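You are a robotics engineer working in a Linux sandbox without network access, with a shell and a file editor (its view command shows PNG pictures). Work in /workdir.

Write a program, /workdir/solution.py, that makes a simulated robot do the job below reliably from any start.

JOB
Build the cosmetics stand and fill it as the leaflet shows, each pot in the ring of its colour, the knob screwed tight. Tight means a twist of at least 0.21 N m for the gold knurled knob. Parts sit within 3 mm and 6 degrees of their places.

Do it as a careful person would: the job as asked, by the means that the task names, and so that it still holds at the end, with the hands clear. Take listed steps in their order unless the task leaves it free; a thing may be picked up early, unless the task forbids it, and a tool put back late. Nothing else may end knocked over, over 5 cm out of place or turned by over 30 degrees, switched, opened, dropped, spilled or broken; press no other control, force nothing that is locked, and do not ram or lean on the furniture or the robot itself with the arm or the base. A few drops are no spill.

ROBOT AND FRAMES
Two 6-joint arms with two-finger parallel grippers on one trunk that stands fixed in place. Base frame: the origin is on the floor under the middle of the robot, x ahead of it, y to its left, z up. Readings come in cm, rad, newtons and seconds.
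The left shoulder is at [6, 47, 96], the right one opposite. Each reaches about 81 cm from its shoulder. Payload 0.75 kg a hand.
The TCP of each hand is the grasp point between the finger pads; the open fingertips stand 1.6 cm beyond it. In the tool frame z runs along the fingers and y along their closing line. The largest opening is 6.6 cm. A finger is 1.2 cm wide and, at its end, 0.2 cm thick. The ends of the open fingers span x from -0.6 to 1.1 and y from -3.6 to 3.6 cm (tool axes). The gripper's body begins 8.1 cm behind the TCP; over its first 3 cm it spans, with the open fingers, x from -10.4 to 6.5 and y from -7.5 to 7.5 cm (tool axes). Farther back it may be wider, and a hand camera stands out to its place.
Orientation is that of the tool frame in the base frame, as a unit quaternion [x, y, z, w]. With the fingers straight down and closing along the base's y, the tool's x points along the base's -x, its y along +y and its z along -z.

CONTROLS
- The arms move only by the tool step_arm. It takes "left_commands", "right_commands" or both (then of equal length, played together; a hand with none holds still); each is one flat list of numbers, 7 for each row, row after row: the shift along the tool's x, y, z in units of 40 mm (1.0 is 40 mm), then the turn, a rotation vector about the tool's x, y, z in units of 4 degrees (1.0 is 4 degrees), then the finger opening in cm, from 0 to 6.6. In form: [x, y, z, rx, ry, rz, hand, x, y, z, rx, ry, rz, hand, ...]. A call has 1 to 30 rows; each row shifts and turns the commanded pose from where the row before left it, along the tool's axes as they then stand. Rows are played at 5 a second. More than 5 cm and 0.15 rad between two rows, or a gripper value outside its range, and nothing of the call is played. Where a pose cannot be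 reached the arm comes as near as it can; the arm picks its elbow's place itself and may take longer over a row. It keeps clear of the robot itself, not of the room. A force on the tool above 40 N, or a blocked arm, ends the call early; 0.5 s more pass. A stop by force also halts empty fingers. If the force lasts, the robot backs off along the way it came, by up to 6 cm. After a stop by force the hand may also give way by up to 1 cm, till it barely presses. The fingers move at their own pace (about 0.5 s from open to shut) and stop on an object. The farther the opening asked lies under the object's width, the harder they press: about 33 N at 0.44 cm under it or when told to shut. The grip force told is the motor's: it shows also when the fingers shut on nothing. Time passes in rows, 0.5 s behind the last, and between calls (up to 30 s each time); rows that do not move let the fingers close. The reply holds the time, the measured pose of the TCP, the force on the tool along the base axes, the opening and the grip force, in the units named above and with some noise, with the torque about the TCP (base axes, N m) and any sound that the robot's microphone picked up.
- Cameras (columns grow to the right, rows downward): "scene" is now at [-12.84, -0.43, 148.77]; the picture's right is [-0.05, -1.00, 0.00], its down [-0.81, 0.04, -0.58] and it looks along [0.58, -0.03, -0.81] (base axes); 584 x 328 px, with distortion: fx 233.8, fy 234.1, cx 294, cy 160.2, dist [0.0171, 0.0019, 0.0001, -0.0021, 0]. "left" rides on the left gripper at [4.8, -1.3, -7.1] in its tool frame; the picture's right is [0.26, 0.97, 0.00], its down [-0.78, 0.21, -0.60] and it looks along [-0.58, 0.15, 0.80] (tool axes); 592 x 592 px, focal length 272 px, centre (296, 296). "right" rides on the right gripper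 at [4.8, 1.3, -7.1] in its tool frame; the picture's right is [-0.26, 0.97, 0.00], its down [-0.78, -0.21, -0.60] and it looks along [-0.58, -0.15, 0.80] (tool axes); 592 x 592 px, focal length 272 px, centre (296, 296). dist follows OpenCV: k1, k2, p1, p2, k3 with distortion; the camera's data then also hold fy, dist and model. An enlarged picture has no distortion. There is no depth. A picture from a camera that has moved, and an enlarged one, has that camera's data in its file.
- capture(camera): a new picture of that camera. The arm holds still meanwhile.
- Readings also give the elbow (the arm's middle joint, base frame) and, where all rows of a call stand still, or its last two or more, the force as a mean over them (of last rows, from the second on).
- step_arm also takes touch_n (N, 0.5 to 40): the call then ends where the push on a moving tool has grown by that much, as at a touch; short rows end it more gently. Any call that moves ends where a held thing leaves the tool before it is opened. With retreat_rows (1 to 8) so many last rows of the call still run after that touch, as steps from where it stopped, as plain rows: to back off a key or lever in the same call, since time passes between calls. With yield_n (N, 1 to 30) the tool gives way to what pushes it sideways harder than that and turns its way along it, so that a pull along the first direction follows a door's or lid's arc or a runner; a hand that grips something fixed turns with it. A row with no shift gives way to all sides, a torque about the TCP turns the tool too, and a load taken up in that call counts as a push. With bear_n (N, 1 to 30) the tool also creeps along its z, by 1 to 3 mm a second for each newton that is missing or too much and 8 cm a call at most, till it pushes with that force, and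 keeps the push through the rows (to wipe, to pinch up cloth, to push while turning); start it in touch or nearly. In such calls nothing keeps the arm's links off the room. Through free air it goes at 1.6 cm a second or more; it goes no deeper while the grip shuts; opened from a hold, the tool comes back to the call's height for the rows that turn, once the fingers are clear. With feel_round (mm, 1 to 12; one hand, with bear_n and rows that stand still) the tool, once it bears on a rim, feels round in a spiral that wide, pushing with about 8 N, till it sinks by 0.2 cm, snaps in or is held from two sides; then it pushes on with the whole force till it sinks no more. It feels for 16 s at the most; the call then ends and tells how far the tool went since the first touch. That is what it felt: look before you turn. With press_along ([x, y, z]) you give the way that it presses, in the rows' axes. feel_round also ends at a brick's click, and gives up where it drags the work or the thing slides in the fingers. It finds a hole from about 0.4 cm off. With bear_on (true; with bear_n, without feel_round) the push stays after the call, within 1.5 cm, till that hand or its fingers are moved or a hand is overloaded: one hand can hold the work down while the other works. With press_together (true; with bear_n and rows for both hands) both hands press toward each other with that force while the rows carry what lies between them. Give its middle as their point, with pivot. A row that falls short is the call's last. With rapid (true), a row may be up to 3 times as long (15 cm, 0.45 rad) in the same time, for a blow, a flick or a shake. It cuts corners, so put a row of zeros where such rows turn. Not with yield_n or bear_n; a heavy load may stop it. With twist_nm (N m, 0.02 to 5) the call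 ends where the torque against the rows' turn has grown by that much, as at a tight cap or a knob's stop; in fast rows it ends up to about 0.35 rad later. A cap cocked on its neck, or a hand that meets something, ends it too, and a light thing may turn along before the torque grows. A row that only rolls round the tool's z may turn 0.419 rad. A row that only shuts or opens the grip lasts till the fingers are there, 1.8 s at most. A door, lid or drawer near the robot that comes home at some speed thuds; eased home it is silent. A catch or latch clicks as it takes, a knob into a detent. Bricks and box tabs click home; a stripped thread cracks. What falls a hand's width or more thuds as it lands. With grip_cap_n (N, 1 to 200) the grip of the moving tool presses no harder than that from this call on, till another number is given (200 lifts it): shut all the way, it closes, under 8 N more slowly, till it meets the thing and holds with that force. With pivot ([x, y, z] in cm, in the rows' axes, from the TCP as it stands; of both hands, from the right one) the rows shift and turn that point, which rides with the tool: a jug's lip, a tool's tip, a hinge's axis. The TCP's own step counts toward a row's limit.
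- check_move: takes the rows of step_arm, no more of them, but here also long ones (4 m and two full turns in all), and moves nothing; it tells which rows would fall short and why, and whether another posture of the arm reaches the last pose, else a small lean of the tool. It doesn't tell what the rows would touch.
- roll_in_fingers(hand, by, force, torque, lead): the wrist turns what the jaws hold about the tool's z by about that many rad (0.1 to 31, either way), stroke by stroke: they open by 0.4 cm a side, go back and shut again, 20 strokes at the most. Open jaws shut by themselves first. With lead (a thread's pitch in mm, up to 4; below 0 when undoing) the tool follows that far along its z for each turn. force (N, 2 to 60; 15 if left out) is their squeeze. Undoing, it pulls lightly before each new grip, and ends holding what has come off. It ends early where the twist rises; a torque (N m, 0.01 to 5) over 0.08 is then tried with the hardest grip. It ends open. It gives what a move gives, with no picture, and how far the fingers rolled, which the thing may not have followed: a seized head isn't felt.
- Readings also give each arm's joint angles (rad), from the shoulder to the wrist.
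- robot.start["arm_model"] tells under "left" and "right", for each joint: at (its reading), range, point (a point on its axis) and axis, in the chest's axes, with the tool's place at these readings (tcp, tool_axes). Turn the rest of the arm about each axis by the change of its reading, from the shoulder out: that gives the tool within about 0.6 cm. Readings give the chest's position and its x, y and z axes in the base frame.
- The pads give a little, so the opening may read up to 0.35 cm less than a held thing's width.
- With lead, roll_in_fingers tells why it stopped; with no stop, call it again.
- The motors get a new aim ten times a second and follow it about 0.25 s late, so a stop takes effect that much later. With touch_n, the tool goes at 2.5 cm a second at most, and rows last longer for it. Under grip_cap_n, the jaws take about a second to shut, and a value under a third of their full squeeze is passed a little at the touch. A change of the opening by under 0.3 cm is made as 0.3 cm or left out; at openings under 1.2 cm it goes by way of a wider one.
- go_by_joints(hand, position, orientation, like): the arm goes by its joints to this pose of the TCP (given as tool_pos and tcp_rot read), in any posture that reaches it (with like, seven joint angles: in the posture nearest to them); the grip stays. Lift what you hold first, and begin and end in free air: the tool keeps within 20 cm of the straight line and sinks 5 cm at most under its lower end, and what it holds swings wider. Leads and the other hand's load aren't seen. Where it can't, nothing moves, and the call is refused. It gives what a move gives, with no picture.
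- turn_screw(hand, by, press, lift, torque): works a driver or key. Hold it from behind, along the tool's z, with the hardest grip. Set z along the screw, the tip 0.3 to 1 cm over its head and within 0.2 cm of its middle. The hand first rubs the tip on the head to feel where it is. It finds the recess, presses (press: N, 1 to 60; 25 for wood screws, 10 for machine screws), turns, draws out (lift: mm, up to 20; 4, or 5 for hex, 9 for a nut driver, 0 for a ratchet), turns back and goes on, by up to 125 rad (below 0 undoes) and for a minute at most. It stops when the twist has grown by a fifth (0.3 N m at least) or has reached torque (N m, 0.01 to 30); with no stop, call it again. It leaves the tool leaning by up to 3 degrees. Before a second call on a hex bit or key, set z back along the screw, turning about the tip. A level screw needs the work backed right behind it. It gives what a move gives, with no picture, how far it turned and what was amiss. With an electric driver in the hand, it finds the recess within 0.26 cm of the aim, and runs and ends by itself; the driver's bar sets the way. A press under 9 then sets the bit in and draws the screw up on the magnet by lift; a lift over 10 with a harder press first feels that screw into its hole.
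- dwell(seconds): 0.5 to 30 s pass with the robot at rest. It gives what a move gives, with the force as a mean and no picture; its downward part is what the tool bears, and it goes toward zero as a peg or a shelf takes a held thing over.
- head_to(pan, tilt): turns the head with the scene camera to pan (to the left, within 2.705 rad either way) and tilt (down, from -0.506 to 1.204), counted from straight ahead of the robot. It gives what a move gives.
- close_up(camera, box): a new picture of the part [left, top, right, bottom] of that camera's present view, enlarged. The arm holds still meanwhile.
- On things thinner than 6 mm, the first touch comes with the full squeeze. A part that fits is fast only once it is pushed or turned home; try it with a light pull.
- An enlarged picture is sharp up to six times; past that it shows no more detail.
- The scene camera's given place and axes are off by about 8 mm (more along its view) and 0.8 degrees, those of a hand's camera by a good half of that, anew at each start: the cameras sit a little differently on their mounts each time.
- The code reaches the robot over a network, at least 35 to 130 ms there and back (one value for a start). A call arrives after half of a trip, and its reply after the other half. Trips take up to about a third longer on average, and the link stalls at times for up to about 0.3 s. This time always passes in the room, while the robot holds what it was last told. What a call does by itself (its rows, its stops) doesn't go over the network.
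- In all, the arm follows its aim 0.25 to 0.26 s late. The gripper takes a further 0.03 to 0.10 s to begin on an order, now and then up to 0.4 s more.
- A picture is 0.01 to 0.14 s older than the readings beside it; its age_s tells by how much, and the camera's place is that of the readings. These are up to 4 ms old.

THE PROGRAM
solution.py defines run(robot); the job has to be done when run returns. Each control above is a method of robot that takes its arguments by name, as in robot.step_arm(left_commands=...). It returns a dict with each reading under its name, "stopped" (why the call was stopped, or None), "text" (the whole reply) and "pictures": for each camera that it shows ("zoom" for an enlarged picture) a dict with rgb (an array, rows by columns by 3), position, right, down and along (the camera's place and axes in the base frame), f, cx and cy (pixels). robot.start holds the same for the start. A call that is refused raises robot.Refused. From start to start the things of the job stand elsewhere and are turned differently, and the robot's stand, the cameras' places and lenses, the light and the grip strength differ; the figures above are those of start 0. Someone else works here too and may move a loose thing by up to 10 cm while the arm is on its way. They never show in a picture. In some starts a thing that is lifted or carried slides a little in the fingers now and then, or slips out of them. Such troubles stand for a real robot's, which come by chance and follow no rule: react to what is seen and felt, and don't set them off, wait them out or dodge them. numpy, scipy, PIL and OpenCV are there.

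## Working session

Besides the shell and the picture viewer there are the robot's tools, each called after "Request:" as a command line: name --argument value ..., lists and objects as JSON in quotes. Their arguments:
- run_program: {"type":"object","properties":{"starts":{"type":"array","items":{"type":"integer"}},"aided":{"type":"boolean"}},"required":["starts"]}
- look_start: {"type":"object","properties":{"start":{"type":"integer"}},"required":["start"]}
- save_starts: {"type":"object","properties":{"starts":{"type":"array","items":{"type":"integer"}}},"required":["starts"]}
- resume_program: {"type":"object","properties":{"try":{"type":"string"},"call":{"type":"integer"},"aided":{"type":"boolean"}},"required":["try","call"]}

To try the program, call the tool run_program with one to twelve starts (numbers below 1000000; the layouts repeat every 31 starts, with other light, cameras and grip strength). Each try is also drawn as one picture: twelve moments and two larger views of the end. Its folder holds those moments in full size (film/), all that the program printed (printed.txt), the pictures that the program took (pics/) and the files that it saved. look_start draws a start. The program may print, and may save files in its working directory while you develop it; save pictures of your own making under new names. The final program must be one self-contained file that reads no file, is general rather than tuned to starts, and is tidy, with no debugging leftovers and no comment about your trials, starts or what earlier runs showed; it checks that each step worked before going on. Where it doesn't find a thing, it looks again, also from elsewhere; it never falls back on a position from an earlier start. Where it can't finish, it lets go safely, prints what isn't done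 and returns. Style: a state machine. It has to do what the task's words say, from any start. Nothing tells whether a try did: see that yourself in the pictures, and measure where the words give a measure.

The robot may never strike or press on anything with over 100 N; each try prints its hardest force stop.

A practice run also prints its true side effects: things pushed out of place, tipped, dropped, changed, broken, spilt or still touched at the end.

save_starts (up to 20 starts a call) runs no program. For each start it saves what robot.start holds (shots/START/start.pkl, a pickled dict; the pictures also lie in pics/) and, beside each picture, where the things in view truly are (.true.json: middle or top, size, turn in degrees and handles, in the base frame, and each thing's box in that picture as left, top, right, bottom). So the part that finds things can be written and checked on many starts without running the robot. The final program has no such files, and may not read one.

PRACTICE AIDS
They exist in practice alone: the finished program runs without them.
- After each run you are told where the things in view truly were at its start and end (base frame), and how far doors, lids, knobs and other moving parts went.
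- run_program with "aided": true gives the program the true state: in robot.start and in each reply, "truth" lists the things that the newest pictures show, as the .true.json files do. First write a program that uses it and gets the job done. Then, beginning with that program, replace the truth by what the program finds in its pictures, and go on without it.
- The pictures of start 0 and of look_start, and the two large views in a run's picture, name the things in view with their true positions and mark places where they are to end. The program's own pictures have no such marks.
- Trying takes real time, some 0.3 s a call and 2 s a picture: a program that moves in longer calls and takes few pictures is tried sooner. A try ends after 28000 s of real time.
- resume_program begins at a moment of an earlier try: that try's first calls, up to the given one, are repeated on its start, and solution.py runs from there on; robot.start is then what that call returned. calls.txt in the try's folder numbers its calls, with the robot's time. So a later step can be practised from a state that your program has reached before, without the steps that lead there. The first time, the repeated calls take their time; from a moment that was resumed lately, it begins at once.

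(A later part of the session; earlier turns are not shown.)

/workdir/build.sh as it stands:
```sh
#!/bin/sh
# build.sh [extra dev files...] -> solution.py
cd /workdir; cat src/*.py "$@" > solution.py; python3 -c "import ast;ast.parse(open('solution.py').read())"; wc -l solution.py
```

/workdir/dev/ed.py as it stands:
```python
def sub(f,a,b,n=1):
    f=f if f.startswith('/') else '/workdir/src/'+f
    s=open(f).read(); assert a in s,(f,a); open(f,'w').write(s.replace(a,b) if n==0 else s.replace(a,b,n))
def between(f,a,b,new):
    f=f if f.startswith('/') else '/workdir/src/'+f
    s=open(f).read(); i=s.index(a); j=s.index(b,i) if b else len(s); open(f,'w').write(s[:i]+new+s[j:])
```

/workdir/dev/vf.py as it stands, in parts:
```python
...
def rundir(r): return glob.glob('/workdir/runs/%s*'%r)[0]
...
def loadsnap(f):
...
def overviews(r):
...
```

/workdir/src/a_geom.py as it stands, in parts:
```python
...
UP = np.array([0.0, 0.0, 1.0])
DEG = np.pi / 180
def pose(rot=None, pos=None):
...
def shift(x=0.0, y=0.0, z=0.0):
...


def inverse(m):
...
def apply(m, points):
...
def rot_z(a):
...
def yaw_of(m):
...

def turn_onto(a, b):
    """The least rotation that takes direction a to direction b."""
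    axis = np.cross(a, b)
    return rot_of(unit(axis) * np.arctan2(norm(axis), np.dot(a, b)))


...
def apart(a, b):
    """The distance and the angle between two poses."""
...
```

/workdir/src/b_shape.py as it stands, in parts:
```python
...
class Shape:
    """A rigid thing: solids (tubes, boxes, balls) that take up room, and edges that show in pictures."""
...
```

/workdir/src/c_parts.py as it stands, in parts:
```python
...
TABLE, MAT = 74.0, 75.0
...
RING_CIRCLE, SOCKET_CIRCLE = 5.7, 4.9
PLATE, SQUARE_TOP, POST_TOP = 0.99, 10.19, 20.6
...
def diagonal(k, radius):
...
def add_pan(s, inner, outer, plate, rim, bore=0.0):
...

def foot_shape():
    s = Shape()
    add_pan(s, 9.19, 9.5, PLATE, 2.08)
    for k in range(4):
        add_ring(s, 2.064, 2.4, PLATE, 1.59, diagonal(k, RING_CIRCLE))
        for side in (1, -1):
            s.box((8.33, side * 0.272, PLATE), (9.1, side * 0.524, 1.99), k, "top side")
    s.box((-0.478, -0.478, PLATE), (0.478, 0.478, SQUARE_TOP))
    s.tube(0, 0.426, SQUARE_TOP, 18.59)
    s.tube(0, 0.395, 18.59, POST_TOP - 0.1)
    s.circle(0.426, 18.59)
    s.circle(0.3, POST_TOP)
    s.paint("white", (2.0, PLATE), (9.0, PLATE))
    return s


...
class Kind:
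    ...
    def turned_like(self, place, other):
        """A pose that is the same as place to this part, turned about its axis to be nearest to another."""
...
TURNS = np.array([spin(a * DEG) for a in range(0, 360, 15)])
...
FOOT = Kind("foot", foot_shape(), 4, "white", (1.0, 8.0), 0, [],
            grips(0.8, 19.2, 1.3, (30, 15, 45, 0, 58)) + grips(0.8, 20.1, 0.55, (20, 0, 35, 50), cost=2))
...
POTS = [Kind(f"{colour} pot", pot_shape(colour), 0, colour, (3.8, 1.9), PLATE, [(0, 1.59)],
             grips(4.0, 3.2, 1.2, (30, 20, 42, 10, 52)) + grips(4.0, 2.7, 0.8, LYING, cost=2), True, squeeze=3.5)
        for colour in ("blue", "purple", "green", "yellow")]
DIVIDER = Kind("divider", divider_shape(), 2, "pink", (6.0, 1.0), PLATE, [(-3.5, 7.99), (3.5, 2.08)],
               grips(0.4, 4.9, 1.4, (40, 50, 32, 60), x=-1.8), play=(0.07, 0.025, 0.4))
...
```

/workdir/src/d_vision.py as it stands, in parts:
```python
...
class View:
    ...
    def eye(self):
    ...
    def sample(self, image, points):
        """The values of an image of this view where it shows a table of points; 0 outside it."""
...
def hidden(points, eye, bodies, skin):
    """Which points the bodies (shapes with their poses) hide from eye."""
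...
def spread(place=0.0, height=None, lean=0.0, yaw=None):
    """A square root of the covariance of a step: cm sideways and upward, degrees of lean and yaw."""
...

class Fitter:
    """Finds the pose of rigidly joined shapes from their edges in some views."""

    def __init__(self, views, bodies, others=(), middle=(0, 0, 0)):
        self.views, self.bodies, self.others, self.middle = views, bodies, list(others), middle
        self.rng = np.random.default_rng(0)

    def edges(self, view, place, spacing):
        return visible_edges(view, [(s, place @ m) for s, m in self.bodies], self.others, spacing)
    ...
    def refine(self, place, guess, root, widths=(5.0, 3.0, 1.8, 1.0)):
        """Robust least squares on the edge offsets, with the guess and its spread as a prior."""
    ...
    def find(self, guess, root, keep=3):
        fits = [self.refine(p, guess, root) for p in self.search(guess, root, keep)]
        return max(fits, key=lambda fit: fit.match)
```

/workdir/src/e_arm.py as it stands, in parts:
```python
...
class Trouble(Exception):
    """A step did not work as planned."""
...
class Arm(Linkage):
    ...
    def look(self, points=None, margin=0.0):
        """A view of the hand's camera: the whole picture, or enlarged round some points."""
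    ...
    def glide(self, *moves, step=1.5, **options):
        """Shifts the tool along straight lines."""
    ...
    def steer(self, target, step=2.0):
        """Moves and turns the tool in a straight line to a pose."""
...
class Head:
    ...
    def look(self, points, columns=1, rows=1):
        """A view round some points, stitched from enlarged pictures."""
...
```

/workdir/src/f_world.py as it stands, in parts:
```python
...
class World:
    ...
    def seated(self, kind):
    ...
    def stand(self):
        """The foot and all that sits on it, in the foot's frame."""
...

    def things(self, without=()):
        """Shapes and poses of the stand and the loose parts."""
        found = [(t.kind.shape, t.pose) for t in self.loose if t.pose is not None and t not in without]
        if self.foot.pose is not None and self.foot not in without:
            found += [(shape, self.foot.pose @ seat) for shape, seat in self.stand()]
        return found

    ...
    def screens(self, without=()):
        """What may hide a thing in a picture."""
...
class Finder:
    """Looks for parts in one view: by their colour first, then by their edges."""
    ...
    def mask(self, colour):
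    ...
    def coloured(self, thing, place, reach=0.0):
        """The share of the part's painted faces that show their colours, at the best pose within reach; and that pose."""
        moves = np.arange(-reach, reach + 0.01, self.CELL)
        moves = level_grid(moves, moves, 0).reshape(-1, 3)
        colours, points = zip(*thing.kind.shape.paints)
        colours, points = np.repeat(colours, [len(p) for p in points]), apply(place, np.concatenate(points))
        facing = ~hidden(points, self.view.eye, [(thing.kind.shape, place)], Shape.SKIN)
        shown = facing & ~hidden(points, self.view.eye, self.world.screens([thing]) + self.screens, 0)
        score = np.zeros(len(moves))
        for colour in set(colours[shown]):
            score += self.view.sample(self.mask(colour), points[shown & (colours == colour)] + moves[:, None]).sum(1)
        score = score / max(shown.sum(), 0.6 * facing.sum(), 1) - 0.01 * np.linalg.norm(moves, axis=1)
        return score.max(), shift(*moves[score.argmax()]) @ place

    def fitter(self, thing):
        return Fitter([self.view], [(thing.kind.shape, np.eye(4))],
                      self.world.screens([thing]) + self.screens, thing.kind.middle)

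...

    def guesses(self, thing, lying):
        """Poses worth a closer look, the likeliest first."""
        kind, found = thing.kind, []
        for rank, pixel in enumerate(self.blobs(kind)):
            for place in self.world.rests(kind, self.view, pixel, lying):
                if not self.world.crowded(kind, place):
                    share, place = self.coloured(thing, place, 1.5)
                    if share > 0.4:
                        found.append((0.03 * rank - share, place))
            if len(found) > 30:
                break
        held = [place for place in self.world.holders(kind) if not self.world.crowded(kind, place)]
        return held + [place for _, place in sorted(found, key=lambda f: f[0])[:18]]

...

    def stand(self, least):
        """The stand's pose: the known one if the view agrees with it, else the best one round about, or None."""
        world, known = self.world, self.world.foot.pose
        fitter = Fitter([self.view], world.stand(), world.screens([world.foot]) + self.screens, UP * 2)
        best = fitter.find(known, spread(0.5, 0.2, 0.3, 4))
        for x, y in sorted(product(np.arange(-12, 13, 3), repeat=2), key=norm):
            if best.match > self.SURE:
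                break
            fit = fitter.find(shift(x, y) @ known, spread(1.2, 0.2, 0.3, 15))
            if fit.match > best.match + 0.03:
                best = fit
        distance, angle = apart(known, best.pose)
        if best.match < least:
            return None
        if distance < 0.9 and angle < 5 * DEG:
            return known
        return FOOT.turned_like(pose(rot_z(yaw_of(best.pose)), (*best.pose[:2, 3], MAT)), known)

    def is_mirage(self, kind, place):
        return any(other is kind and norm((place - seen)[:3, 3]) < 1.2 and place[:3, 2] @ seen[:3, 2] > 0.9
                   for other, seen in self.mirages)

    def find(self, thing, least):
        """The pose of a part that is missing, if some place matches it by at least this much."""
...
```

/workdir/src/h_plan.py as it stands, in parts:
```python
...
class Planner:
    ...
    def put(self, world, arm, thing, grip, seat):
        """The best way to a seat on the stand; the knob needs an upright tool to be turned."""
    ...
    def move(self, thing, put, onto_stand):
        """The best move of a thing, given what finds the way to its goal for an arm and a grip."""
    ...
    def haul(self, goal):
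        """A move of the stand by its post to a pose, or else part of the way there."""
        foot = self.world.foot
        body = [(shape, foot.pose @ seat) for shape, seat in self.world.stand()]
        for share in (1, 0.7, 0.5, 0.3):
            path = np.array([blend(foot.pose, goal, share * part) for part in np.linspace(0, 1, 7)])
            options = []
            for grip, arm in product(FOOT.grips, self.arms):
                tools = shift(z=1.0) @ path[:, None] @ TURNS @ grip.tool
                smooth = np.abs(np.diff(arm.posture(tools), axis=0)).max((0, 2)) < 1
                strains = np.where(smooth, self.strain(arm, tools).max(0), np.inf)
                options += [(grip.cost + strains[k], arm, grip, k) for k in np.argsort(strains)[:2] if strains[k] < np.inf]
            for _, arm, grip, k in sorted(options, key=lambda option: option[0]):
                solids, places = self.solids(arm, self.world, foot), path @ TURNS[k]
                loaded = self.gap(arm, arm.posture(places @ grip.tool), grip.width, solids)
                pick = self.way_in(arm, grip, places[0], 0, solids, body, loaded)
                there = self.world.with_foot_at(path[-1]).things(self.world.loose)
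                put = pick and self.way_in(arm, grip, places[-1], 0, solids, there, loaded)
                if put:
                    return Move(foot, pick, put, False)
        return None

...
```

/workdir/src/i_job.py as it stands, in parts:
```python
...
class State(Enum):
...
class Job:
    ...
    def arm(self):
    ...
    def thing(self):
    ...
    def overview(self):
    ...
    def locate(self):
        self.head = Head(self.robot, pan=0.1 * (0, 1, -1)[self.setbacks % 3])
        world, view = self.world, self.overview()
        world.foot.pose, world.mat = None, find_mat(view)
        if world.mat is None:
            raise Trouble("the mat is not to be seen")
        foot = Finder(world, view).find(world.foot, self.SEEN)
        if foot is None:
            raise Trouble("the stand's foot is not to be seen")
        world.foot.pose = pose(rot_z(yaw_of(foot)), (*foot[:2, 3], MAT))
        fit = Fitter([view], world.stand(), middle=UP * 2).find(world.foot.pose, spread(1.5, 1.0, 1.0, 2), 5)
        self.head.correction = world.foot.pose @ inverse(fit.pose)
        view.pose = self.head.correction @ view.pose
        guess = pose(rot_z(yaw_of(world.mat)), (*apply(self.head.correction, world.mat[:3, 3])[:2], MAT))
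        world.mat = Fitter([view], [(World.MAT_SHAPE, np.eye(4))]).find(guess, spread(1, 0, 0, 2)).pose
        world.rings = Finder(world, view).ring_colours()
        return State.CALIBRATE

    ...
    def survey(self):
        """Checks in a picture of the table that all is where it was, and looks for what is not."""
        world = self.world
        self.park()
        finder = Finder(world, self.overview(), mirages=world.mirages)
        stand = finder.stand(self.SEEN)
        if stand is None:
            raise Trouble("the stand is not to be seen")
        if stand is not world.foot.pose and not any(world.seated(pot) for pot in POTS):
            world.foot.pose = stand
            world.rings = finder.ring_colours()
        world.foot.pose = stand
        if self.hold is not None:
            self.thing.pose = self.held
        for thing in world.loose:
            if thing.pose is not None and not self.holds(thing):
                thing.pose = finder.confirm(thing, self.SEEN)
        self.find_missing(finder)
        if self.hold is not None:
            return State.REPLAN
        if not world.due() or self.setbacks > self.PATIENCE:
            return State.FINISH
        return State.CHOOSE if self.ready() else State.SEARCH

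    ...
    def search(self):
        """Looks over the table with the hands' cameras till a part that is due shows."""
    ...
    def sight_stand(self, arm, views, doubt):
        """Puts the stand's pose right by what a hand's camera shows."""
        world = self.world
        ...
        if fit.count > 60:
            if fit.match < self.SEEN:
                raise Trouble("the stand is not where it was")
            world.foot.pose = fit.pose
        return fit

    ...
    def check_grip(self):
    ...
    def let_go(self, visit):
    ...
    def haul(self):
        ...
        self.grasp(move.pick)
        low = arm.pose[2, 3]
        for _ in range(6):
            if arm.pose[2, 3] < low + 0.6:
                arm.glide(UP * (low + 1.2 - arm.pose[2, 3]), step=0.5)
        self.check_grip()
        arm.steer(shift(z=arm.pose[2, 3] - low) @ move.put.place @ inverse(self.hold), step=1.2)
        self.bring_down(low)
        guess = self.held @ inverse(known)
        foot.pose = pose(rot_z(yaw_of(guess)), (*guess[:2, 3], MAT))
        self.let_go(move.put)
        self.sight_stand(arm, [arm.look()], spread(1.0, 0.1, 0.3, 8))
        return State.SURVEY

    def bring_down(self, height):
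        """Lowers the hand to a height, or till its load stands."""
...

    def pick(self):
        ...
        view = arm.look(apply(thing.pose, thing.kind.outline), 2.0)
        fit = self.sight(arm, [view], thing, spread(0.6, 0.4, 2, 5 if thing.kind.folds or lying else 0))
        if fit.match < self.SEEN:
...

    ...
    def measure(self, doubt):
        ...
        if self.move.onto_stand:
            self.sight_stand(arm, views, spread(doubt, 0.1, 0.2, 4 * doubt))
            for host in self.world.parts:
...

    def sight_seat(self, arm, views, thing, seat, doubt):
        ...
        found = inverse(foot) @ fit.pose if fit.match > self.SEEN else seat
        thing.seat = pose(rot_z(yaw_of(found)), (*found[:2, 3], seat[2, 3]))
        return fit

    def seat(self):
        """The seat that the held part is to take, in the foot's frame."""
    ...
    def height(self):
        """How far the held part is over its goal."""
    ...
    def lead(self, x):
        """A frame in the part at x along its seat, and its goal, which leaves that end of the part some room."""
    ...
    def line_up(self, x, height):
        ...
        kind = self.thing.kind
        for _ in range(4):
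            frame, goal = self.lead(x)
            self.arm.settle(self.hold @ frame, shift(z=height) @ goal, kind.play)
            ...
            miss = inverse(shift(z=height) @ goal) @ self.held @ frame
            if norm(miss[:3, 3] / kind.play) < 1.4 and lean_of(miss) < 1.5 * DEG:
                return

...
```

```bash
cd /workdir && cut -c1-175 runs/020_start0/trace.txt | grep -v "^   grip"
```

```text
resumed /workdir/runs/019_start0/snap/0314_SURVEY.pk time 443.9
SURVEY c314 t444 real7 
CHOOSE c321 t448 real12 
PICK c321 t448 real12 divider r32 cost 3.9 from [60.4, -14.3, 75.0] lean 0
   fit001 divider m0.82 n183 moved [0.42, -0.01, -0.3] [-0.1, 0.5, 0.3] doubt mm [1.51, 0.2, 1.99]
   settle True rounds 3 miss [0.02, 0.07, 0.04] [-0.2, -0.1, -0.1]
   glide c327 [1.58, -0.05, -2.5] got [1.59, -0.1, -2.32] F [-10.0, -9.0, 4.0] w 1.18 
   glide c328 [0.26, 0.05, -0.6] got [0.31, 0.11, -0.62] F [-10.0, -8.0, 4.0] w 1.18 
   glide c330 [0.0, 0.0, 5.0] got [-0.42, -0.1, 2.9] F [4.0, 4.0, -7.0] w 0.28 rel goal [9.14, 14.12, 1.66] [-2.0, 0.2, 86.5]
CARRY c330 t464 real26 
INSERT c331 t469 real31 
   fit002 divider m0.84 n332 moved [0.1, -0.16, 0.16] [-0.2, 0.4, 0.0] doubt mm [0.19, 0.61, 0.77]
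   fit003 foot m0.83 n3223 moved [0.05, -0.0, 0.04] [0.1, -0.0, 0.1] doubt mm [0.03, 0.06, 0.09]
   fit004 column m0.89 n666 moved [0.0, -0.02, -0.0] [-0.0, 0.0, 0.2] doubt mm [0.06, 0.22, 0.0]
   settle True rounds 6 miss [0.02, 0.01, -0.01] [-0.1, -0.0, -0.1]
   fit005 divider m0.84 n336 moved [-0.0, -0.0, 0.01] [0.1, -0.0, 0.1] doubt mm [0.14, 0.43, 0.51]
   fit006 foot m0.85 n3369 moved [-0.01, 0.01, -0.05] [-0.1, -0.1, 0.0] doubt mm [0.03, 0.06, 0.07]
   fit007 column m0.89 n701 moved [-0.01, -0.01, 0.0] [0.0, 0.0, 0.1] doubt mm [0.06, 0.24, 0.0]
   settle True rounds 3 miss [0.0, -0.01, 0.01] [-0.2, 0.1, 0.0]
   fit008 divider m0.84 n336 moved [-0.0, -0.01, 0.01] [0.1, -0.0, -0.0] doubt mm [0.15, 0.43, 0.51]
   fit009 foot m0.84 n3382 moved [0.02, -0.0, 0.04] [0.0, 0.0, -0.0] doubt mm [0.03, 0.05, 0.07]
   fit010 column m0.90 n697 moved [-0.0, -0.01, -0.0] [-0.0, 0.0, -0.2] doubt mm [0.06, 0.24, 0.0]
   settle True rounds 3 miss [0.03, 0.01, 0.01] [-0.2, 0.2, 0.0]
   fit011 divider m0.86 n336 moved [-0.0, -0.0, 0.0] [0.0, -0.0, 0.0] doubt mm [0.14, 0.44, 0.52]
   fit012 foot m0.85 n3377 moved [-0.02, 0.01, -0.01] [0.0, 0.0, 0.0] doubt mm [0.03, 0.05, 0.07]
   fit013 column m0.90 n696 moved [-0.0, -0.0, 0.0] [0.0, -0.0, 0.1] doubt mm [0.06, 0.24, 0.0]
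   settle True rounds 5 miss [-0.01, 0.01, 0.02] [-0.1, 0.2, -0.1]
   fit014 divider m0.85 n336 moved [0.0, -0.0, 0.0] [0.1, 0.0, -0.0] doubt mm [0.15, 0.43, 0.51]
   fit015 foot m0.85 n3380 moved [0.03, -0.02, 0.0] [0.0, -0.0, -0.0] doubt mm [0.03, 0.05, 0.07]
   fit016 column m0.91 n698 moved [-0.0, -0.0, 0.0] [-0.0, 0.0, -0.1] doubt mm [0.06, 0.24, 0.0]
   glide c359 [0.0, 0.0, -1.38] got [0.1, 0.04, -1.25] F [1.0, -0.0, 4.0] w 0.28 rel goal [-0.03, -0.04, 6.49] [-0.1, -0.4, -0.0]
   fit017 divider m0.81 n329 moved [-0.01, -0.01, 0.02] [0.2, -0.0, 0.1] doubt mm [0.2, 0.56, 0.68]
   fit018 foot m0.84 n3410 moved [-0.0, -0.01, -0.03] [-0.0, -0.0, 0.0] doubt mm [0.03, 0.05, 0.07]
   fit019 column m0.89 n676 moved [-0.0, -0.01, 0.0] [0.0, -0.0, 0.0] doubt mm [0.06, 0.27, 0.0]
   glide c362 [0.02, 0.09, -3.0] got [0.09, 0.0, -2.97] F [2.0, 0.0, 3.0] w 0.28 rel goal [-0.03, -0.06, 3.55] [-0.2, -0.5, -0.1]
   glide c363 [-0.05, 0.09, -2.11] got [-0.01, -0.02, -2.12] F [2.0, 0.0, 4.0] w 0.28 rel goal [-0.06, -0.05, 1.43] [-0.1, -0.4, -0.3]
   glide c364 [0.0, 0.0, -0.99] got [0.04, 0.02, -1.08] F [1.0, -1.0, 4.0] w 0.28 rel goal [-0.04, -0.1, 0.34] [-0.2, -0.4, -0.2]
   fit020 divider m0.90 n275 moved [-0.0, 0.02, 0.0] [0.2, 0.1, 0.0] doubt mm [0.22, 0.69, 0.7]
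   fit021 foot m0.75 n2548 moved [0.0, 0.02, 0.05] [0.0, 0.1, -0.0] doubt mm [0.04, 0.06, 0.08]
   fit022 column m0.51 n153 moved [-0.0, -0.0, 0.0] [0.0, -0.0, 0.2] doubt mm [0.16, 0.49, 0.0]
   glide c367 [0.0, 0.0, -0.38] got [0.05, 0.01, -0.28] F [2.0, 1.0, 3.0] w 0.28 rel goal [-0.02, -0.06, 0.05] [-0.3, -0.6, -0.2]
RELEASE c367 t514 real101 
   glide c369 [0.32, -3.7, 6.64] got [-0.03, -3.31, 5.24] F [10.0, 8.0, -6.0] w 1.98 
   fit023 foot m0.79 n3279 moved [0.0, -0.01, -0.02] [-0.1, -0.0, -0.0] doubt mm [0.04, 0.07, 0.07]
   fit024 divider m0.96 n239 moved [0.02, 0.16, -0.27] [0.1, -0.0, -0.1] doubt mm [0.24, 1.64, 1.62]
   fit025 divider m0.89 n252 moved [-0.01, -0.02, -0.02] [0.2, -0.0, 0.1] doubt mm [0.12, 0.71, 0.37]
SURVEY c371 t517 real109 
CHOOSE c378 t523 real115 
PICK c378 t523 real115 ASIDE lipstick r25 cost 0.4 from [54.0, -21.8, 75.0] lean 0
   fit026 lipstick m0.87 n223 moved [-0.03, 0.02, 0.05] [0.1, -0.6, -0.0] doubt mm [0.34, 0.15, 0.44]
   settle True rounds 2 miss [-0.03, -0.05, 0.01] [-0.1, -0.1, -0.0]
   glide c383 [1.03, 0.68, -2.72] got [1.04, 0.55, -2.73] F [-8.0, -5.0, 4.0] w 3.56 
   glide c384 [0.17, 0.23, -0.44] got [0.2, 0.21, -0.43] F [-8.0, -5.0, 3.0] w 3.56 
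   glide c386 [0.0, 0.0, 5.0] got [-0.29, -0.09, 3.39] F [1.0, 0.0, -8.0] w 1.89 
CARRY c386 t538 real128 
SET_DOWN c387 t541 real131 
   fit027 lipstick m0.84 n369 moved [-0.11, -0.11, 0.02] [-1.2, -0.3, -0.0] doubt mm [0.18, 0.04, 0.12]
   settle True rounds 1 miss [0.12, -0.33, 0.05] [0.2, -0.1, -0.3]
   glide c391 [0.0, 0.0, -1.15] got [-0.02, -0.01, -1.0] F [-1.0, 0.0, 6.0] w 1.89 
RELEASE c391 t545 real136 
   glide c393 [-2.86, -0.77, 7.04] got [-3.02, -0.6, 5.99] F [11.0, 2.0, -5.0] w 3.6 
   fit028 lipstick m0.85 n355 moved [0.09, -0.27, -0.03] [-0.2, 0.1, -0.0] doubt mm [0.29, 0.05, 0.37]
SURVEY c395 t549 real142 
CHOOSE c402 t552 real147 
HAUL c402 t552 real149 HAUL r30 to (45,-1) -105
   fit029 foot m0.83 n926 moved [-0.02, -0.01, 0.01] [0.1, 0.0, -0.0] doubt mm [0.12, 0.26, 0.43]
   settle True rounds 2 miss [0.04, -0.04, -0.03] [-0.0, 0.0, -0.1]
   glide c407 [-0.55, 1.45, -2.6] got [-0.58, 1.38, -2.7] F [-1.0, -2.0, 3.0] w 2.39 
   glide c408 [-0.05, 0.3, -0.34] got [-0.07, 0.16, -0.56] F [-7.0, -7.0, 0.0] w 2.39 
   glide c410 [0.0, 0.0, 1.2] got [-0.1, -0.1, 0.06] F [-18.0, -16.0, -10.0] w 0.81 
   glide c411 [0.0, 0.0, 1.14] got [-0.08, 0.06, 1.01] F [-18.0, -17.0, -12.0] w 0.81 
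   glide c414 [0.0, 0.0, -0.86] got [0.09, 0.12, -0.39] F [1.0, 0.0, -2.0] w 0.81 
   glide c415 [0.0, 0.0, -0.4] got [0.08, 0.1, -0.31] F [4.0, 6.0, 1.0] w 0.81 
   glide c416 [0.0, 0.0, -0.4] got [0.0, 0.18, -0.1] F [4.0, 9.0, 3.0] w 0.81 
   glide c418 [-3.48, -0.25, 6.77] got [-3.44, -0.23, 5.1] F [2.0, 4.0, -5.0] w 2.39 
   fit030 foot m0.47 n994 moved [0.16, -0.4, 0.05] [-0.0, -0.0, -0.5] doubt mm [0.37, 0.15, 0.45]
SURVEY c419 t586 real204 
  TROUBLE the stand is not to be seen
RECOVER c426 t590 real233 
SURVEY c428 t618 real246 
  TROUBLE the stand is not to be seen
RECOVER c434 t618 real272 
SURVEY c436 t644 real285 
  TROUBLE the stand is not to be seen
RECOVER c442 t644 real310 
END c442 t644 real310
```

```bash
cd /workdir/dev && python - <<'E'
from ed import *
sub('c_parts.py','''def foot_shape():
    s = Shape()
    add_pan(s, 9.19, 9.5, PLATE, 2.08)
''','''def ring_points(k):
    """Points on top of one of the foot's coloured rings."""
    a = np.linspace(0, 2 * np.pi, 40)
    return np.c_[diagonal(k, RING_CIRCLE) + 2.27 * np.c_[np.cos(a), np.sin(a)], np.full(40, 1.59)]


def pan_shape():
    """What of the foot looks the same however it is turned."""
    s = Shape()
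    add_pan(s, 9.19, 9.5, PLATE, 2.08)
    return s


def foot_shape():
    s = pan_shape()
''')
sub('f_world.py','''    def things(self, without=()):''','''    def bodies(self, thing):
        """The shapes that move with a thing, in its frame."""
        return self.stand() if thing is self.foot else [(thing.kind.shape, np.eye(4))]

    def paints(self, thing):
        """Colours, and the points of a thing that have them, in its frame."""
        rings = [(colour, ring_points(k)) for colour, k in self.rings.items() if thing is self.foot]
        return rings + [(colour, apply(m, points)) for shape, m in self.bodies(thing) for colour, points in shape.paints]

    def things(self, without=()):''')
sub('f_world.py','zip(*thing.kind.shape.paints)','zip(*self.world.paints(thing))')
sub('f_world.py','facing = ~hidden(points, self.view.eye, [(thing.kind.shape, place)], Shape.SKIN)','facing = ~hidden(points, self.view.eye, [(shape, place @ m) for shape, m in self.world.bodies(thing)], Shape.SKIN)')
between('f_world.py','        return Fitter([self.view], [(thing.kind.shape, np.eye(4))],','    def guesses','''        return Fitter([self.view], self.world.bodies(thing), self.world.screens([thing]) + self.screens, thing.kind.middle)

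    def ring_colours(self):
        """For each colour, the number of the foot's ring that has it."""
        rings = apply(self.world.foot.pose, [ring_points(k) for k in range(4)])
        shares = {pot.colour: self.view.sample(self.mask(pot.colour), rings).mean(1) for pot in POTS}
        order = max(permutations(range(4)), key=lambda ks: sum(share[k] for share, k in zip(shares.values(), ks)))
        return dict(zip(shares, order))

''')
between('f_world.py','    def stand(self, least):','    def is_mirage','''    def stand(self, least):
        """The stand's pose: the known one if the view agrees with it, else the best one round about, or None."""
        foot, known, fitter = self.world.foot, self.world.foot.pose, self.fitter(self.world.foot)
        fit = fitter.find(known, spread(0.6, 0.2, 0.3, 5))
        if fit.match < self.SURE:
            pan = Fitter([self.view], [(pan_shape(), np.eye(4))], fitter.others)
            spot = best_of(pan.find(shift(x, y) @ known, spread(1.2, 0.2, 0.3, 0), 1)
                           for x, y in product(range(-12, 13, 3), repeat=2))
            fit = best_of([fit] + [fitter.find(place @ turn, spread(0.6, 0.2, 0.3, 6), 1)
                                   for place in (known, spot.pose) for turn in TURNS[:6]])
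        if fit.match < least:
            return None
        places = FOOT.turned_like(fit.pose, known) @ FOOT.turns
        place = places[np.argmax([self.coloured(foot, place)[0] for place in places] + np.array([0.03, 0, 0, 0]))]
        distance, angle = apart(known, place)
        return known if distance < 0.9 and angle < 5 * DEG else upright(place, MAT)

''')
sub('a_geom.py','def turn_onto(a, b):','''def upright(m, height):
    """A pose with its lean taken out, at a height."""
    return pose(rot_z(yaw_of(m)), (*m[:2, 3], height))


def turn_onto(a, b):''')
sub('d_vision.py','class Fitter:','''def best_of(fits):
    return max(fits, key=lambda fit: fit.match)


class Fitter:''')
between('d_vision.py','        fits = [self.refine(p, guess, root)',None,'''        return best_of(self.refine(p, guess, root) for p in self.search(guess, root, keep))
''')
sub('i_job.py','world.foot.pose = pose(rot_z(yaw_of(foot)), (*foot[:2, 3], MAT))','world.foot.pose = upright(foot, MAT)')
sub('i_job.py','guess = pose(rot_z(yaw_of(world.mat)), (*apply(self.head.correction, world.mat[:3, 3])[:2], MAT))','guess = upright(self.head.correction @ world.mat, MAT)')
sub('i_job.py','thing.seat = pose(rot_z(yaw_of(found)), (*found[:2, 3], seat[2, 3]))','thing.seat = upright(found, seat[2, 3])')
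sub('i_job.py','''        if stand is not world.foot.pose and not any(world.seated(pot) for pot in POTS):
            world.foot.pose = stand
            world.rings = finder.ring_colours()
''','')
between('i_job.py','''        low = arm.pose[2, 3]''','    def bring_down','''        low = arm.pose[2, 3]
        for _ in range(6):
            if arm.pose[2, 3] < low + 1.6:
                arm.glide(UP * (low + 2.4 - arm.pose[2, 3]), step=0.7)
        self.check_grip()
        foot.pose = move.put.place @ inverse(known)
        arm.steer(shift(z=arm.pose[2, 3] - low) @ move.put.place @ inverse(self.hold), step=1.2)
        self.bring_down(low)
        foot.pose = upright(self.held @ inverse(known), MAT)
        self.let_go(move.put)
        return State.SURVEY

''')
sub('i_job.py','''            if fit.match < self.SEEN:
                raise Trouble("the stand is not where it was")''','''            if fit.match < self.SEEN + 0.1:
                raise Trouble("the stand is not where it was")''')
sub('h_plan.py','tools = shift(z=1.0) @ path','tools = shift(z=2.0) @ path')
E
cat > p4.py <<'E'
from vf import *
d=loadsnap(rundir('020')+'/snap/0419_SURVEY.pk'); W=d['world']
O=overviews('020'); v=overview(O[-1],d['head'].correction); F=Finder(W,v); t=time.time()
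P=F.stand(.45); print(P[:3,3],yaw_of(P)/DEG,yaw_of(W.foot.pose)/DEG,time.time()-t, F.fitter(W.foot).find(P,spread(.3,.2,.3,2)).match,[round(F.coloured(W.foot,P@t)[0],2) for t in FOOT.turns])
E
sed -i '1a import time' p4.py; python p4.py
```

```text
[44.39652578 -0.86067725 75.        ] -158.78912990640197 168.7993652031463 5.811973571777344 0.7898281642975298 [np.float64(0.81), np.float64(0.17), np.float64(0.12), np.float64(0.17)]
```

```bash
cd /workdir/dev && python - <<'E'
from ed import *
sub('i_job.py','''        self.let_go(move.put)
        return State.SURVEY
''','''        self.let_go(move.put)
        with suppress(Trouble):
            self.sight_stand(arm, [arm.look()], spread(1.0, 0.1, 0.3, 8))
        return State.SURVEY
''')
sub('i_job.py','spread(doubt, 0.1, 0.2, 4 * doubt)','spread(2 * doubt, 0.1, 0.2, 12 * doubt)')
sub('i_job.py','''        for _ in range(4):
            frame, goal = self.lead(x)''','''        for room in (1.4, 1.9, 1.9):
            frame, goal = self.lead(x)''')
sub('i_job.py','/ kind.play) < 1.4 and','/ kind.play) < room and')
sub('i_job.py','spread(0.6, 0.4, 2, 5 if thing.kind.folds or lying else 0))','spread(0.6, 0.1 if thing.kind is DIVIDER else 0.4, 2,\n                                                    5 if thing.kind.folds or lying else 0))')
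E
cat > opt.py <<'E'
OPT=dict(resume='/workdir/runs/020_start0/snap/0419_SURVEY.pk',stop=lambda j,s: s is State.SCREW or j.setbacks>4)
E
cd ..; ./build.sh dev/hooks.py
```

```text
2363 solution.py
```

Request:
resume_program --try "020_start0" --call 419

```text
start 0: the program ran to its end; ended at 1214 s after 441 calls; force stops 1, the hardest at 40 N; side effects: none; picture: runs/021_start0/film.png
truly, at the start (base frame, cm): cream stand foot middle [53.0, 0.8, 85.3], turned -90.0 degrees; grooved cream column middle [33.5, -10.9, 77.5], turned -56.0 degrees; small green pot middle [42.1, -43.9, 76.1], turned -174.0 degrees; pink divider middle [60.0, -14.2, 78.0], turned 0.0 degrees; red lipstick middle [34.4, -23.0, 77.6], turned -51.0 degrees; small blue pot middle [39.8, -32.1, 77.1], turned -166.0 degrees; pink divider middle [60.0, -18.2, 78.0], turned 0.0 degrees; red lipstick middle [53.4, -21.6, 78.6], turned 158.0 degrees; small yellow pot middle [37.0, 1.3, 77.1], turned 24.0 degrees; pink divider middle [60.0, -22.2, 78.0], turned 0.0 degrees; red lipstick middle [62.3, -41.4, 77.6], turned 100.0 degrees; small purple pot middle [50.0, -28.5, 77.1], turned -101.0 degrees; pink divider middle [60.0, -26.2, 78.0], turned 0.0 degrees; red lipstick middle [42.0, -21.3, 78.6], turned -35.0 degrees; cream lipstick tray middle [64.0, 33.4, 76.3], turned 35.0 degrees; gold spacer middle [53.3, -11.7, 78.3], turned -80.0 degrees
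truly, at the end (base frame, cm): cream stand foot middle [44.4, -0.8, 85.3], turned 33.0 degrees; grooved cream column middle [44.4, -0.8, 79.5], turned -152.0 degrees; small green pot middle [45.6, 4.8, 78.1], turned -63.0 degrees; pink divider middle [41.5, 3.8, 79.0], turned -56.0 degrees; red lipstick middle [45.4, 4.1, 87.1], turned 56.0 degrees; small blue pot middle [38.8, 0.4, 78.1], turned -103.0 degrees; pink divider middle [39.7, -3.7, 79.0], turned 34.0 degrees; red lipstick middle [49.3, -1.8, 87.1], turned -49.0 degrees; small yellow pot middle [43.2, -6.3, 78.1], turned 161.0 degrees; pink divider middle [47.3, -5.4, 79.0], turned 124.0 degrees; red lipstick middle [39.6, 0.3, 87.1], turned 177.0 degrees; pink divider middle [48.9, 2.0, 79.0], turned -147.0 degrees; red lipstick middle [43.3, -5.7, 87.1], turned 134.0 degrees; cream lipstick tray middle [44.4, -0.8, 84.3], turned 33.0 degrees; gold spacer middle [44.4, -0.8, 88.9], turned -63.0 degrees; pink top dish middle [38.5, 36.7, 75.8], turned 111.0 degrees
haul: the right arm stopped: stopped in row 6 (right hand): the force on the tool passed its limit at 40 N (the readings are from after the stop); the commanded pose is now the measured one
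pick: the dish is not well in the hand
pick: the dish is not well in the hand
pick: the dish is not where it was
pick: the dish is not well in the hand
pick: the dish is not well in the hand
not done: 1 x dish, 1 x washer, 1 x knob
```

```bash
cd /workdir; grep -E "^PICK|^HAUL|TROUBLE|^END|^REPLAN|^SEARCH|^RECOV" runs/021_start0/trace.txt | cut -c1-150; echo; grep -B14 -A3 "arm stopped" runs/021_start0/trace.txt | cut -c1-160
```

```text
PICK c426 t590 real186 divider r40 cost 1.8 from [60.4, -18.3, 75.0] lean 0
HAUL c473 t659 real285 HAUL r30 to (44,-1) -90
PICK c497 t695 real347 divider r40 cost 2.1 from [60.5, -22.3, 75.0] lean 0
PICK c549 t765 real465 tray l35 cost 3.8 from [63.8, 33.3, 75.0] lean 0
PICK c589 t817 real558 lipstick r35 cost 0.8 from [63.1, -41.5, 74.0] lean 0
PICK c622 t860 real625 lipstick r35 cost 1.1 from [42.6, -21.7, 75.0] lean 0
PICK c656 t906 real686 lipstick r35 cost 1.4 from [52.2, -34.1, 75.0] lean 0
HAUL c693 t958 real768 HAUL r30 to (44,-4) +30
  TROUBLE the right arm stopped: stopped in row 6 (right hand): the force on the tool passed its limit at 40 N (the readings are from after the stop);
RECOVER c703 t978 real798 
PICK c716 t989 real833 lipstick r45 cost 4.9 from [35.0, -23.5, 74.0] lean 0
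PICK c750 t1045 real922 spacer r35 cost 0.5 from [53.7, -11.9, 75.0] lean 0
PICK c783 t1086 real989 dish l28 cost 5.1 from [39.8, 36.0, 75.0] lean 0
  TROUBLE the dish is not well in the hand
RECOVER c790 t1103 real1002 
PICK c801 t1115 real1024 dish l36 cost 5.6 from [40.4, 36.3, 76.0] lean 0
  TROUBLE the dish is not well in the hand
RECOVER c808 t1132 real1037 
PICK c819 t1145 real1060 dish l45 cost 6.7 from [39.3, 36.4, 74.9] lean 7
  TROUBLE the dish is not where it was
RECOVER c822 t1154 real1067 
SEARCH c833 t1165 real1077 
PICK c835 t1169 real1082 dish l28 cost 7.1 from [39.2, 36.3, 75.0] lean 0
  TROUBLE the dish is not well in the hand
RECOVER c842 t1185 real1093 
PICK c853 t1197 real1113 dish l52 cost 7.3 from [39.7, 36.6, 75.9] lean 0
  TROUBLE the dish is not well in the hand
RECOVER c860 t1214 real1125 
END c860 t1214 real1125

   glide c684 [-1.45, -3.75, 6.43] got [-1.7, -3.26, 4.8] F [11.0, 11.0, -3.0] w 3.6 
   fit098 foot m0.69 n1832 moved [-0.0, -0.02, 0.02] [-0.0, -0.0, 0.7] doubt mm [0.07, 0.11, 0.09]
   fit099 lipstick m0.81 n281 moved [0.08, 0.01, 0.03] [-0.1, -0.1, 0.0] doubt mm [0.15, 0.24, 0.24]
   fit100 lipstick m0.81 n281 moved [0.06, -0.03, 0.0] [-0.1, -0.0, -0.0] doubt mm [0.13, 0.21, 0.2]
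SURVEY c686 t953 real759 
CHOOSE c693 t958 real766 
HAUL c693 t958 real768 HAUL r30 to (44,-4) +30
   fit101 foot m0.79 n931 moved [-0.05, -0.0, 0.01] [-0.0, -0.1, 0.1] doubt mm [0.24, 0.17, 0.28]
   settle True rounds 2 miss [0.01, -0.03, 0.07] [0.0, -0.3, -0.2]
   glide c698 [1.13, 0.96, -2.52] got [1.27, 0.87, -2.51] F [-8.0, -10.0, -1.0] w 2.39 
   glide c699 [0.06, 0.25, -0.44] got [0.11, 0.18, -0.42] F [-7.0, -12.0, -0.0] w 2.39 
   grip 0.0 -> 0.81 33.5 tool moved [-0.03, 0.1, 0.04]
   glide c701 [0.0, 0.0, 2.4] got [-0.16, -0.27, 0.62] F [-10.0, -14.0, -12.0] w 0.81 
   glide c702 [0.0, 0.0, 1.78] got [0.03, 0.09, 1.35] F [-8.0, -11.0, -13.0] w 0.81 
  TROUBLE the right arm stopped: stopped in row 6 (right hand): the force on the tool passed its limit at 40 N (the readings are from after the stop); the comma
RECOVER c703 t978 real798 
   glide c706 [0.0, 0.0, -0.5] got [0.03, 0.06, 0.02] F [-2.0, -3.0, 4.0] w 0.81 
   glide c707 [0.0, 0.0, -0.4] got [0.12, 0.11, -0.01] F [-2.0, -2.0, 8.0] w 0.81 
```

View /workdir/runs/021_start0/film.png

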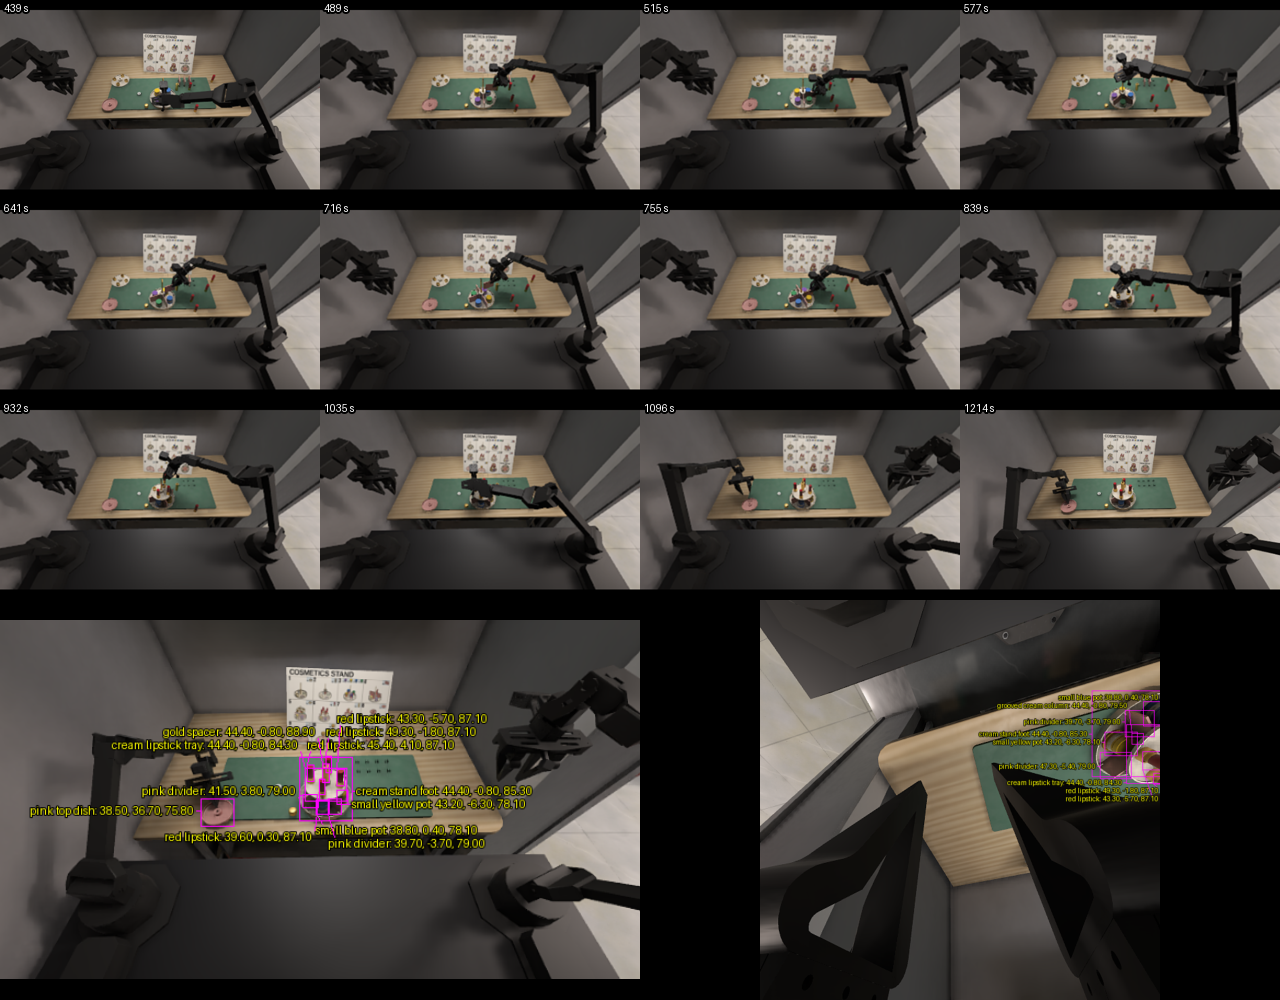

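```bash
cd /workdir && sed -n '/^PICK c783/,/^PICK c819/p' runs/021_start0/trace.txt | cut -c1-160; sed -n '/^HAUL c473/,/^SURVEY/p' runs/021_start0/trace.txt | cut -c1-160;  sed -n '/^RECOVER c703/,/^PICK/p' runs/021_start0/trace.txt | cut -c1-160; grep -E "fit.* dish" runs/021_start0/trace.txt | cut -c1-100
```

```text
PICK c783 t1086 real989 dish l28 cost 5.1 from [39.8, 36.0, 75.0] lean 0
   fit125 dish m0.71 n826 moved [0.6, 0.25, 0.96] [0.0, 0.1, -0.0] doubt mm [0.09, 0.05, 0.11]
   settle True rounds 2 miss [-0.11, -0.04, 0.08] [-0.4, -0.2, -0.0]
   glide c788 [-1.21, -0.39, -2.63] got [-1.13, -0.33, -2.56] F [3.0, 0.0, 4.0] w 4.22 
   glide c789 [-0.31, -0.12, -0.51] got [-0.36, -0.13, -0.45] F [2.0, -0.0, 3.0] w 4.22 
   grip 0.0 -> 0.0 24.6 tool moved [-0.02, -0.08, -0.03]
  TROUBLE the dish is not well in the hand
RECOVER c790 t1103 real1002 
   grip 4.050000000000001 -> 4.0 0.0 tool moved [0.03, 0.01, 0.02]
   glide c794 [2.6, 0.72, 6.18] got [1.98, 0.36, 4.76] F [-0.0, 1.0, -7.0] w 4.0 
SURVEY c794 t1109 real1015 
CHOOSE c801 t1115 real1022 
PICK c801 t1115 real1024 dish l36 cost 5.6 from [40.4, 36.3, 76.0] lean 0
   fit126 dish m0.73 n746 moved [-0.04, 0.12, -0.07] [-0.0, 0.0, 0.0] doubt mm [0.13, 0.06, 0.13]
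   settle True rounds 2 miss [0.0, 0.07, 0.02] [-0.1, 0.3, -0.0]
   glide c806 [-1.71, -0.41, -2.41] got [-1.65, -0.32, -2.32] F [2.0, 1.0, 4.0] w 3.19 
   glide c807 [-0.34, -0.16, -0.49] got [-0.43, -0.11, -0.49] F [3.0, -0.0, 3.0] w 3.19 
   grip 0.0 -> 0.0 25.3 tool moved [-0.02, -0.01, 0.0]
  TROUBLE the dish is not well in the hand
RECOVER c808 t1132 real1037 
   grip 3.25 -> 3.19 0.1 tool moved [0.0, 0.01, -0.01]
   glide c812 [4.11, 0.93, 6.75] got [3.76, 0.39, 5.94] F [-8.0, 1.0, -1.0] w 3.19 
SURVEY c812 t1139 real1051 
CHOOSE c819 t1145 real1059 
PICK c819 t1145 real1060 dish l45 cost 6.7 from [39.3, 36.4, 74.9] lean 7
HAUL c473 t659 real285 HAUL r30 to (44,-1) -90
   fit020 foot m0.82 n966 moved [-0.0, -0.04, 0.01] [0.0, -0.1, -0.0] doubt mm [0.11, 0.26, 0.4]
   settle True rounds 2 miss [0.06, 0.01, 0.11] [-0.5, 0.2, 0.0]
   glide c478 [-0.14, 1.49, -2.48] got [-0.11, 1.31, -2.49] F [-3.0, -3.0, 3.0] w 2.39 
   glide c479 [-0.06, 0.43, -0.42] got [-0.25, 0.37, -0.8] F [-11.0, -10.0, -1.0] w 2.39 
   grip 0.0 -> 0.81 33.2 tool moved [0.21, -0.01, 0.02]
   glide c481 [0.0, 0.0, 2.4] got [-0.21, -0.02, 0.87] F [-13.0, -12.0, -10.0] w 0.81 
   glide c482 [0.0, 0.0, 1.53] got [0.01, 0.01, 1.29] F [-11.0, -10.0, -12.0] w 0.81 
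   glide c485 [0.0, 0.0, -2.5] got [0.12, 0.1, -1.91] F [0.0, -0.0, -2.0] w 0.81 
   glide c486 [0.0, 0.0, -0.4] got [0.03, 0.06, -0.19] F [1.0, 1.0, -0.0] w 0.81 
   glide c487 [0.0, 0.0, -0.4] got [0.15, 0.12, -0.11] F [3.0, 8.0, 3.0] w 0.81 
   grip 2.4000000000000004 -> 2.39 0.0 tool moved [0.05, -0.02, 0.02]
   glide c489 [-3.48, -0.37, 6.76] got [-3.49, -0.25, 5.06] F [2.0, 3.0, -6.0] w 2.39 
   fit021 foot m0.82 n1097 moved [0.25, -0.24, 0.02] [0.0, -0.0, 3.4] doubt mm [0.21, 0.1, 0.35]
SURVEY c490 t692 real341 
RECOVER c703 t978 real798 
   glide c706 [0.0, 0.0, -0.5] got [0.03, 0.06, 0.02] F [-2.0, -3.0, 4.0] w 0.81 
   glide c707 [0.0, 0.0, -0.4] got [0.12, 0.11, -0.01] F [-2.0, -2.0, 8.0] w 0.81 
   grip 2.4000000000000004 -> 2.39 0.0 tool moved [-0.01, -0.01, 0.01]
   glide c709 [-1.25, -3.28, 6.75] got [-1.44, -2.9, 5.07] F [10.0, 13.0, 0.0] w 2.39 
SURVEY c709 t986 real820 
CHOOSE c716 t989 real833 
PICK c716 t989 real833 lipstick r45 cost 4.9 from [35.0, -23.5, 74.0] lean 0
   fit125 dish m0.71 n826 moved [0.6, 0.25, 0.96] [0.0, 0.1, -0.0] doubt mm [0.09, 0.05, 0.11]
   fit126 dish m0.73 n746 moved [-0.04, 0.12, -0.07] [-0.0, 0.0, 0.0] doubt mm [0.13, 0.06, 0.13]
   fit127 dish m0.43 n747 moved [0.41, 0.29, 0.19] [1.3, 3.5, -0.0] doubt mm [0.2, 0.16, 0.22]
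   fit128 dish m0.70 n824 moved [0.57, 0.3, 0.92] [0.0, 0.1, -0.0] doubt mm [0.08, 0.05, 0.11]
   fit129 dish m0.71 n668 moved [0.02, 0.3, -0.24] [0.0, 0.0, -0.0] doubt mm [0.19, 0.09, 0.1]
```

```bash
cd /workdir/dev && python vf.py 021 125 raw g0.8 && cp ../v/a.png ../v/b.png && python vf.py 021 125 && python - <<'E'
import cv2,numpy as np
a=cv2.imread('/workdir/v/a.png')[:,:592]; b=cv2.imread('/workdir/v/b.png')[:,:592]; cv2.imwrite('/workdir/v/a.png',np.hstack([a,b]))
E
sed -n '695,706p' ../runs/021_start0/calls.txt; grep -i -A12 '"pink top dish"' ../shots/*/pics/*.true.json | head -40
```

```text
695 965.0 s capture
696 967.0 s step_arm
697 968.7 s step_arm
698 970.3 s step_arm
699 971.1 s step_arm
700 972.2 s step_arm
701 974.0 s step_arm
702 975.7 s step_arm
703 977.5 s step_arm
704 978.6 s dwell
705 979.8 s dwell
706 980.8 s step_arm
```

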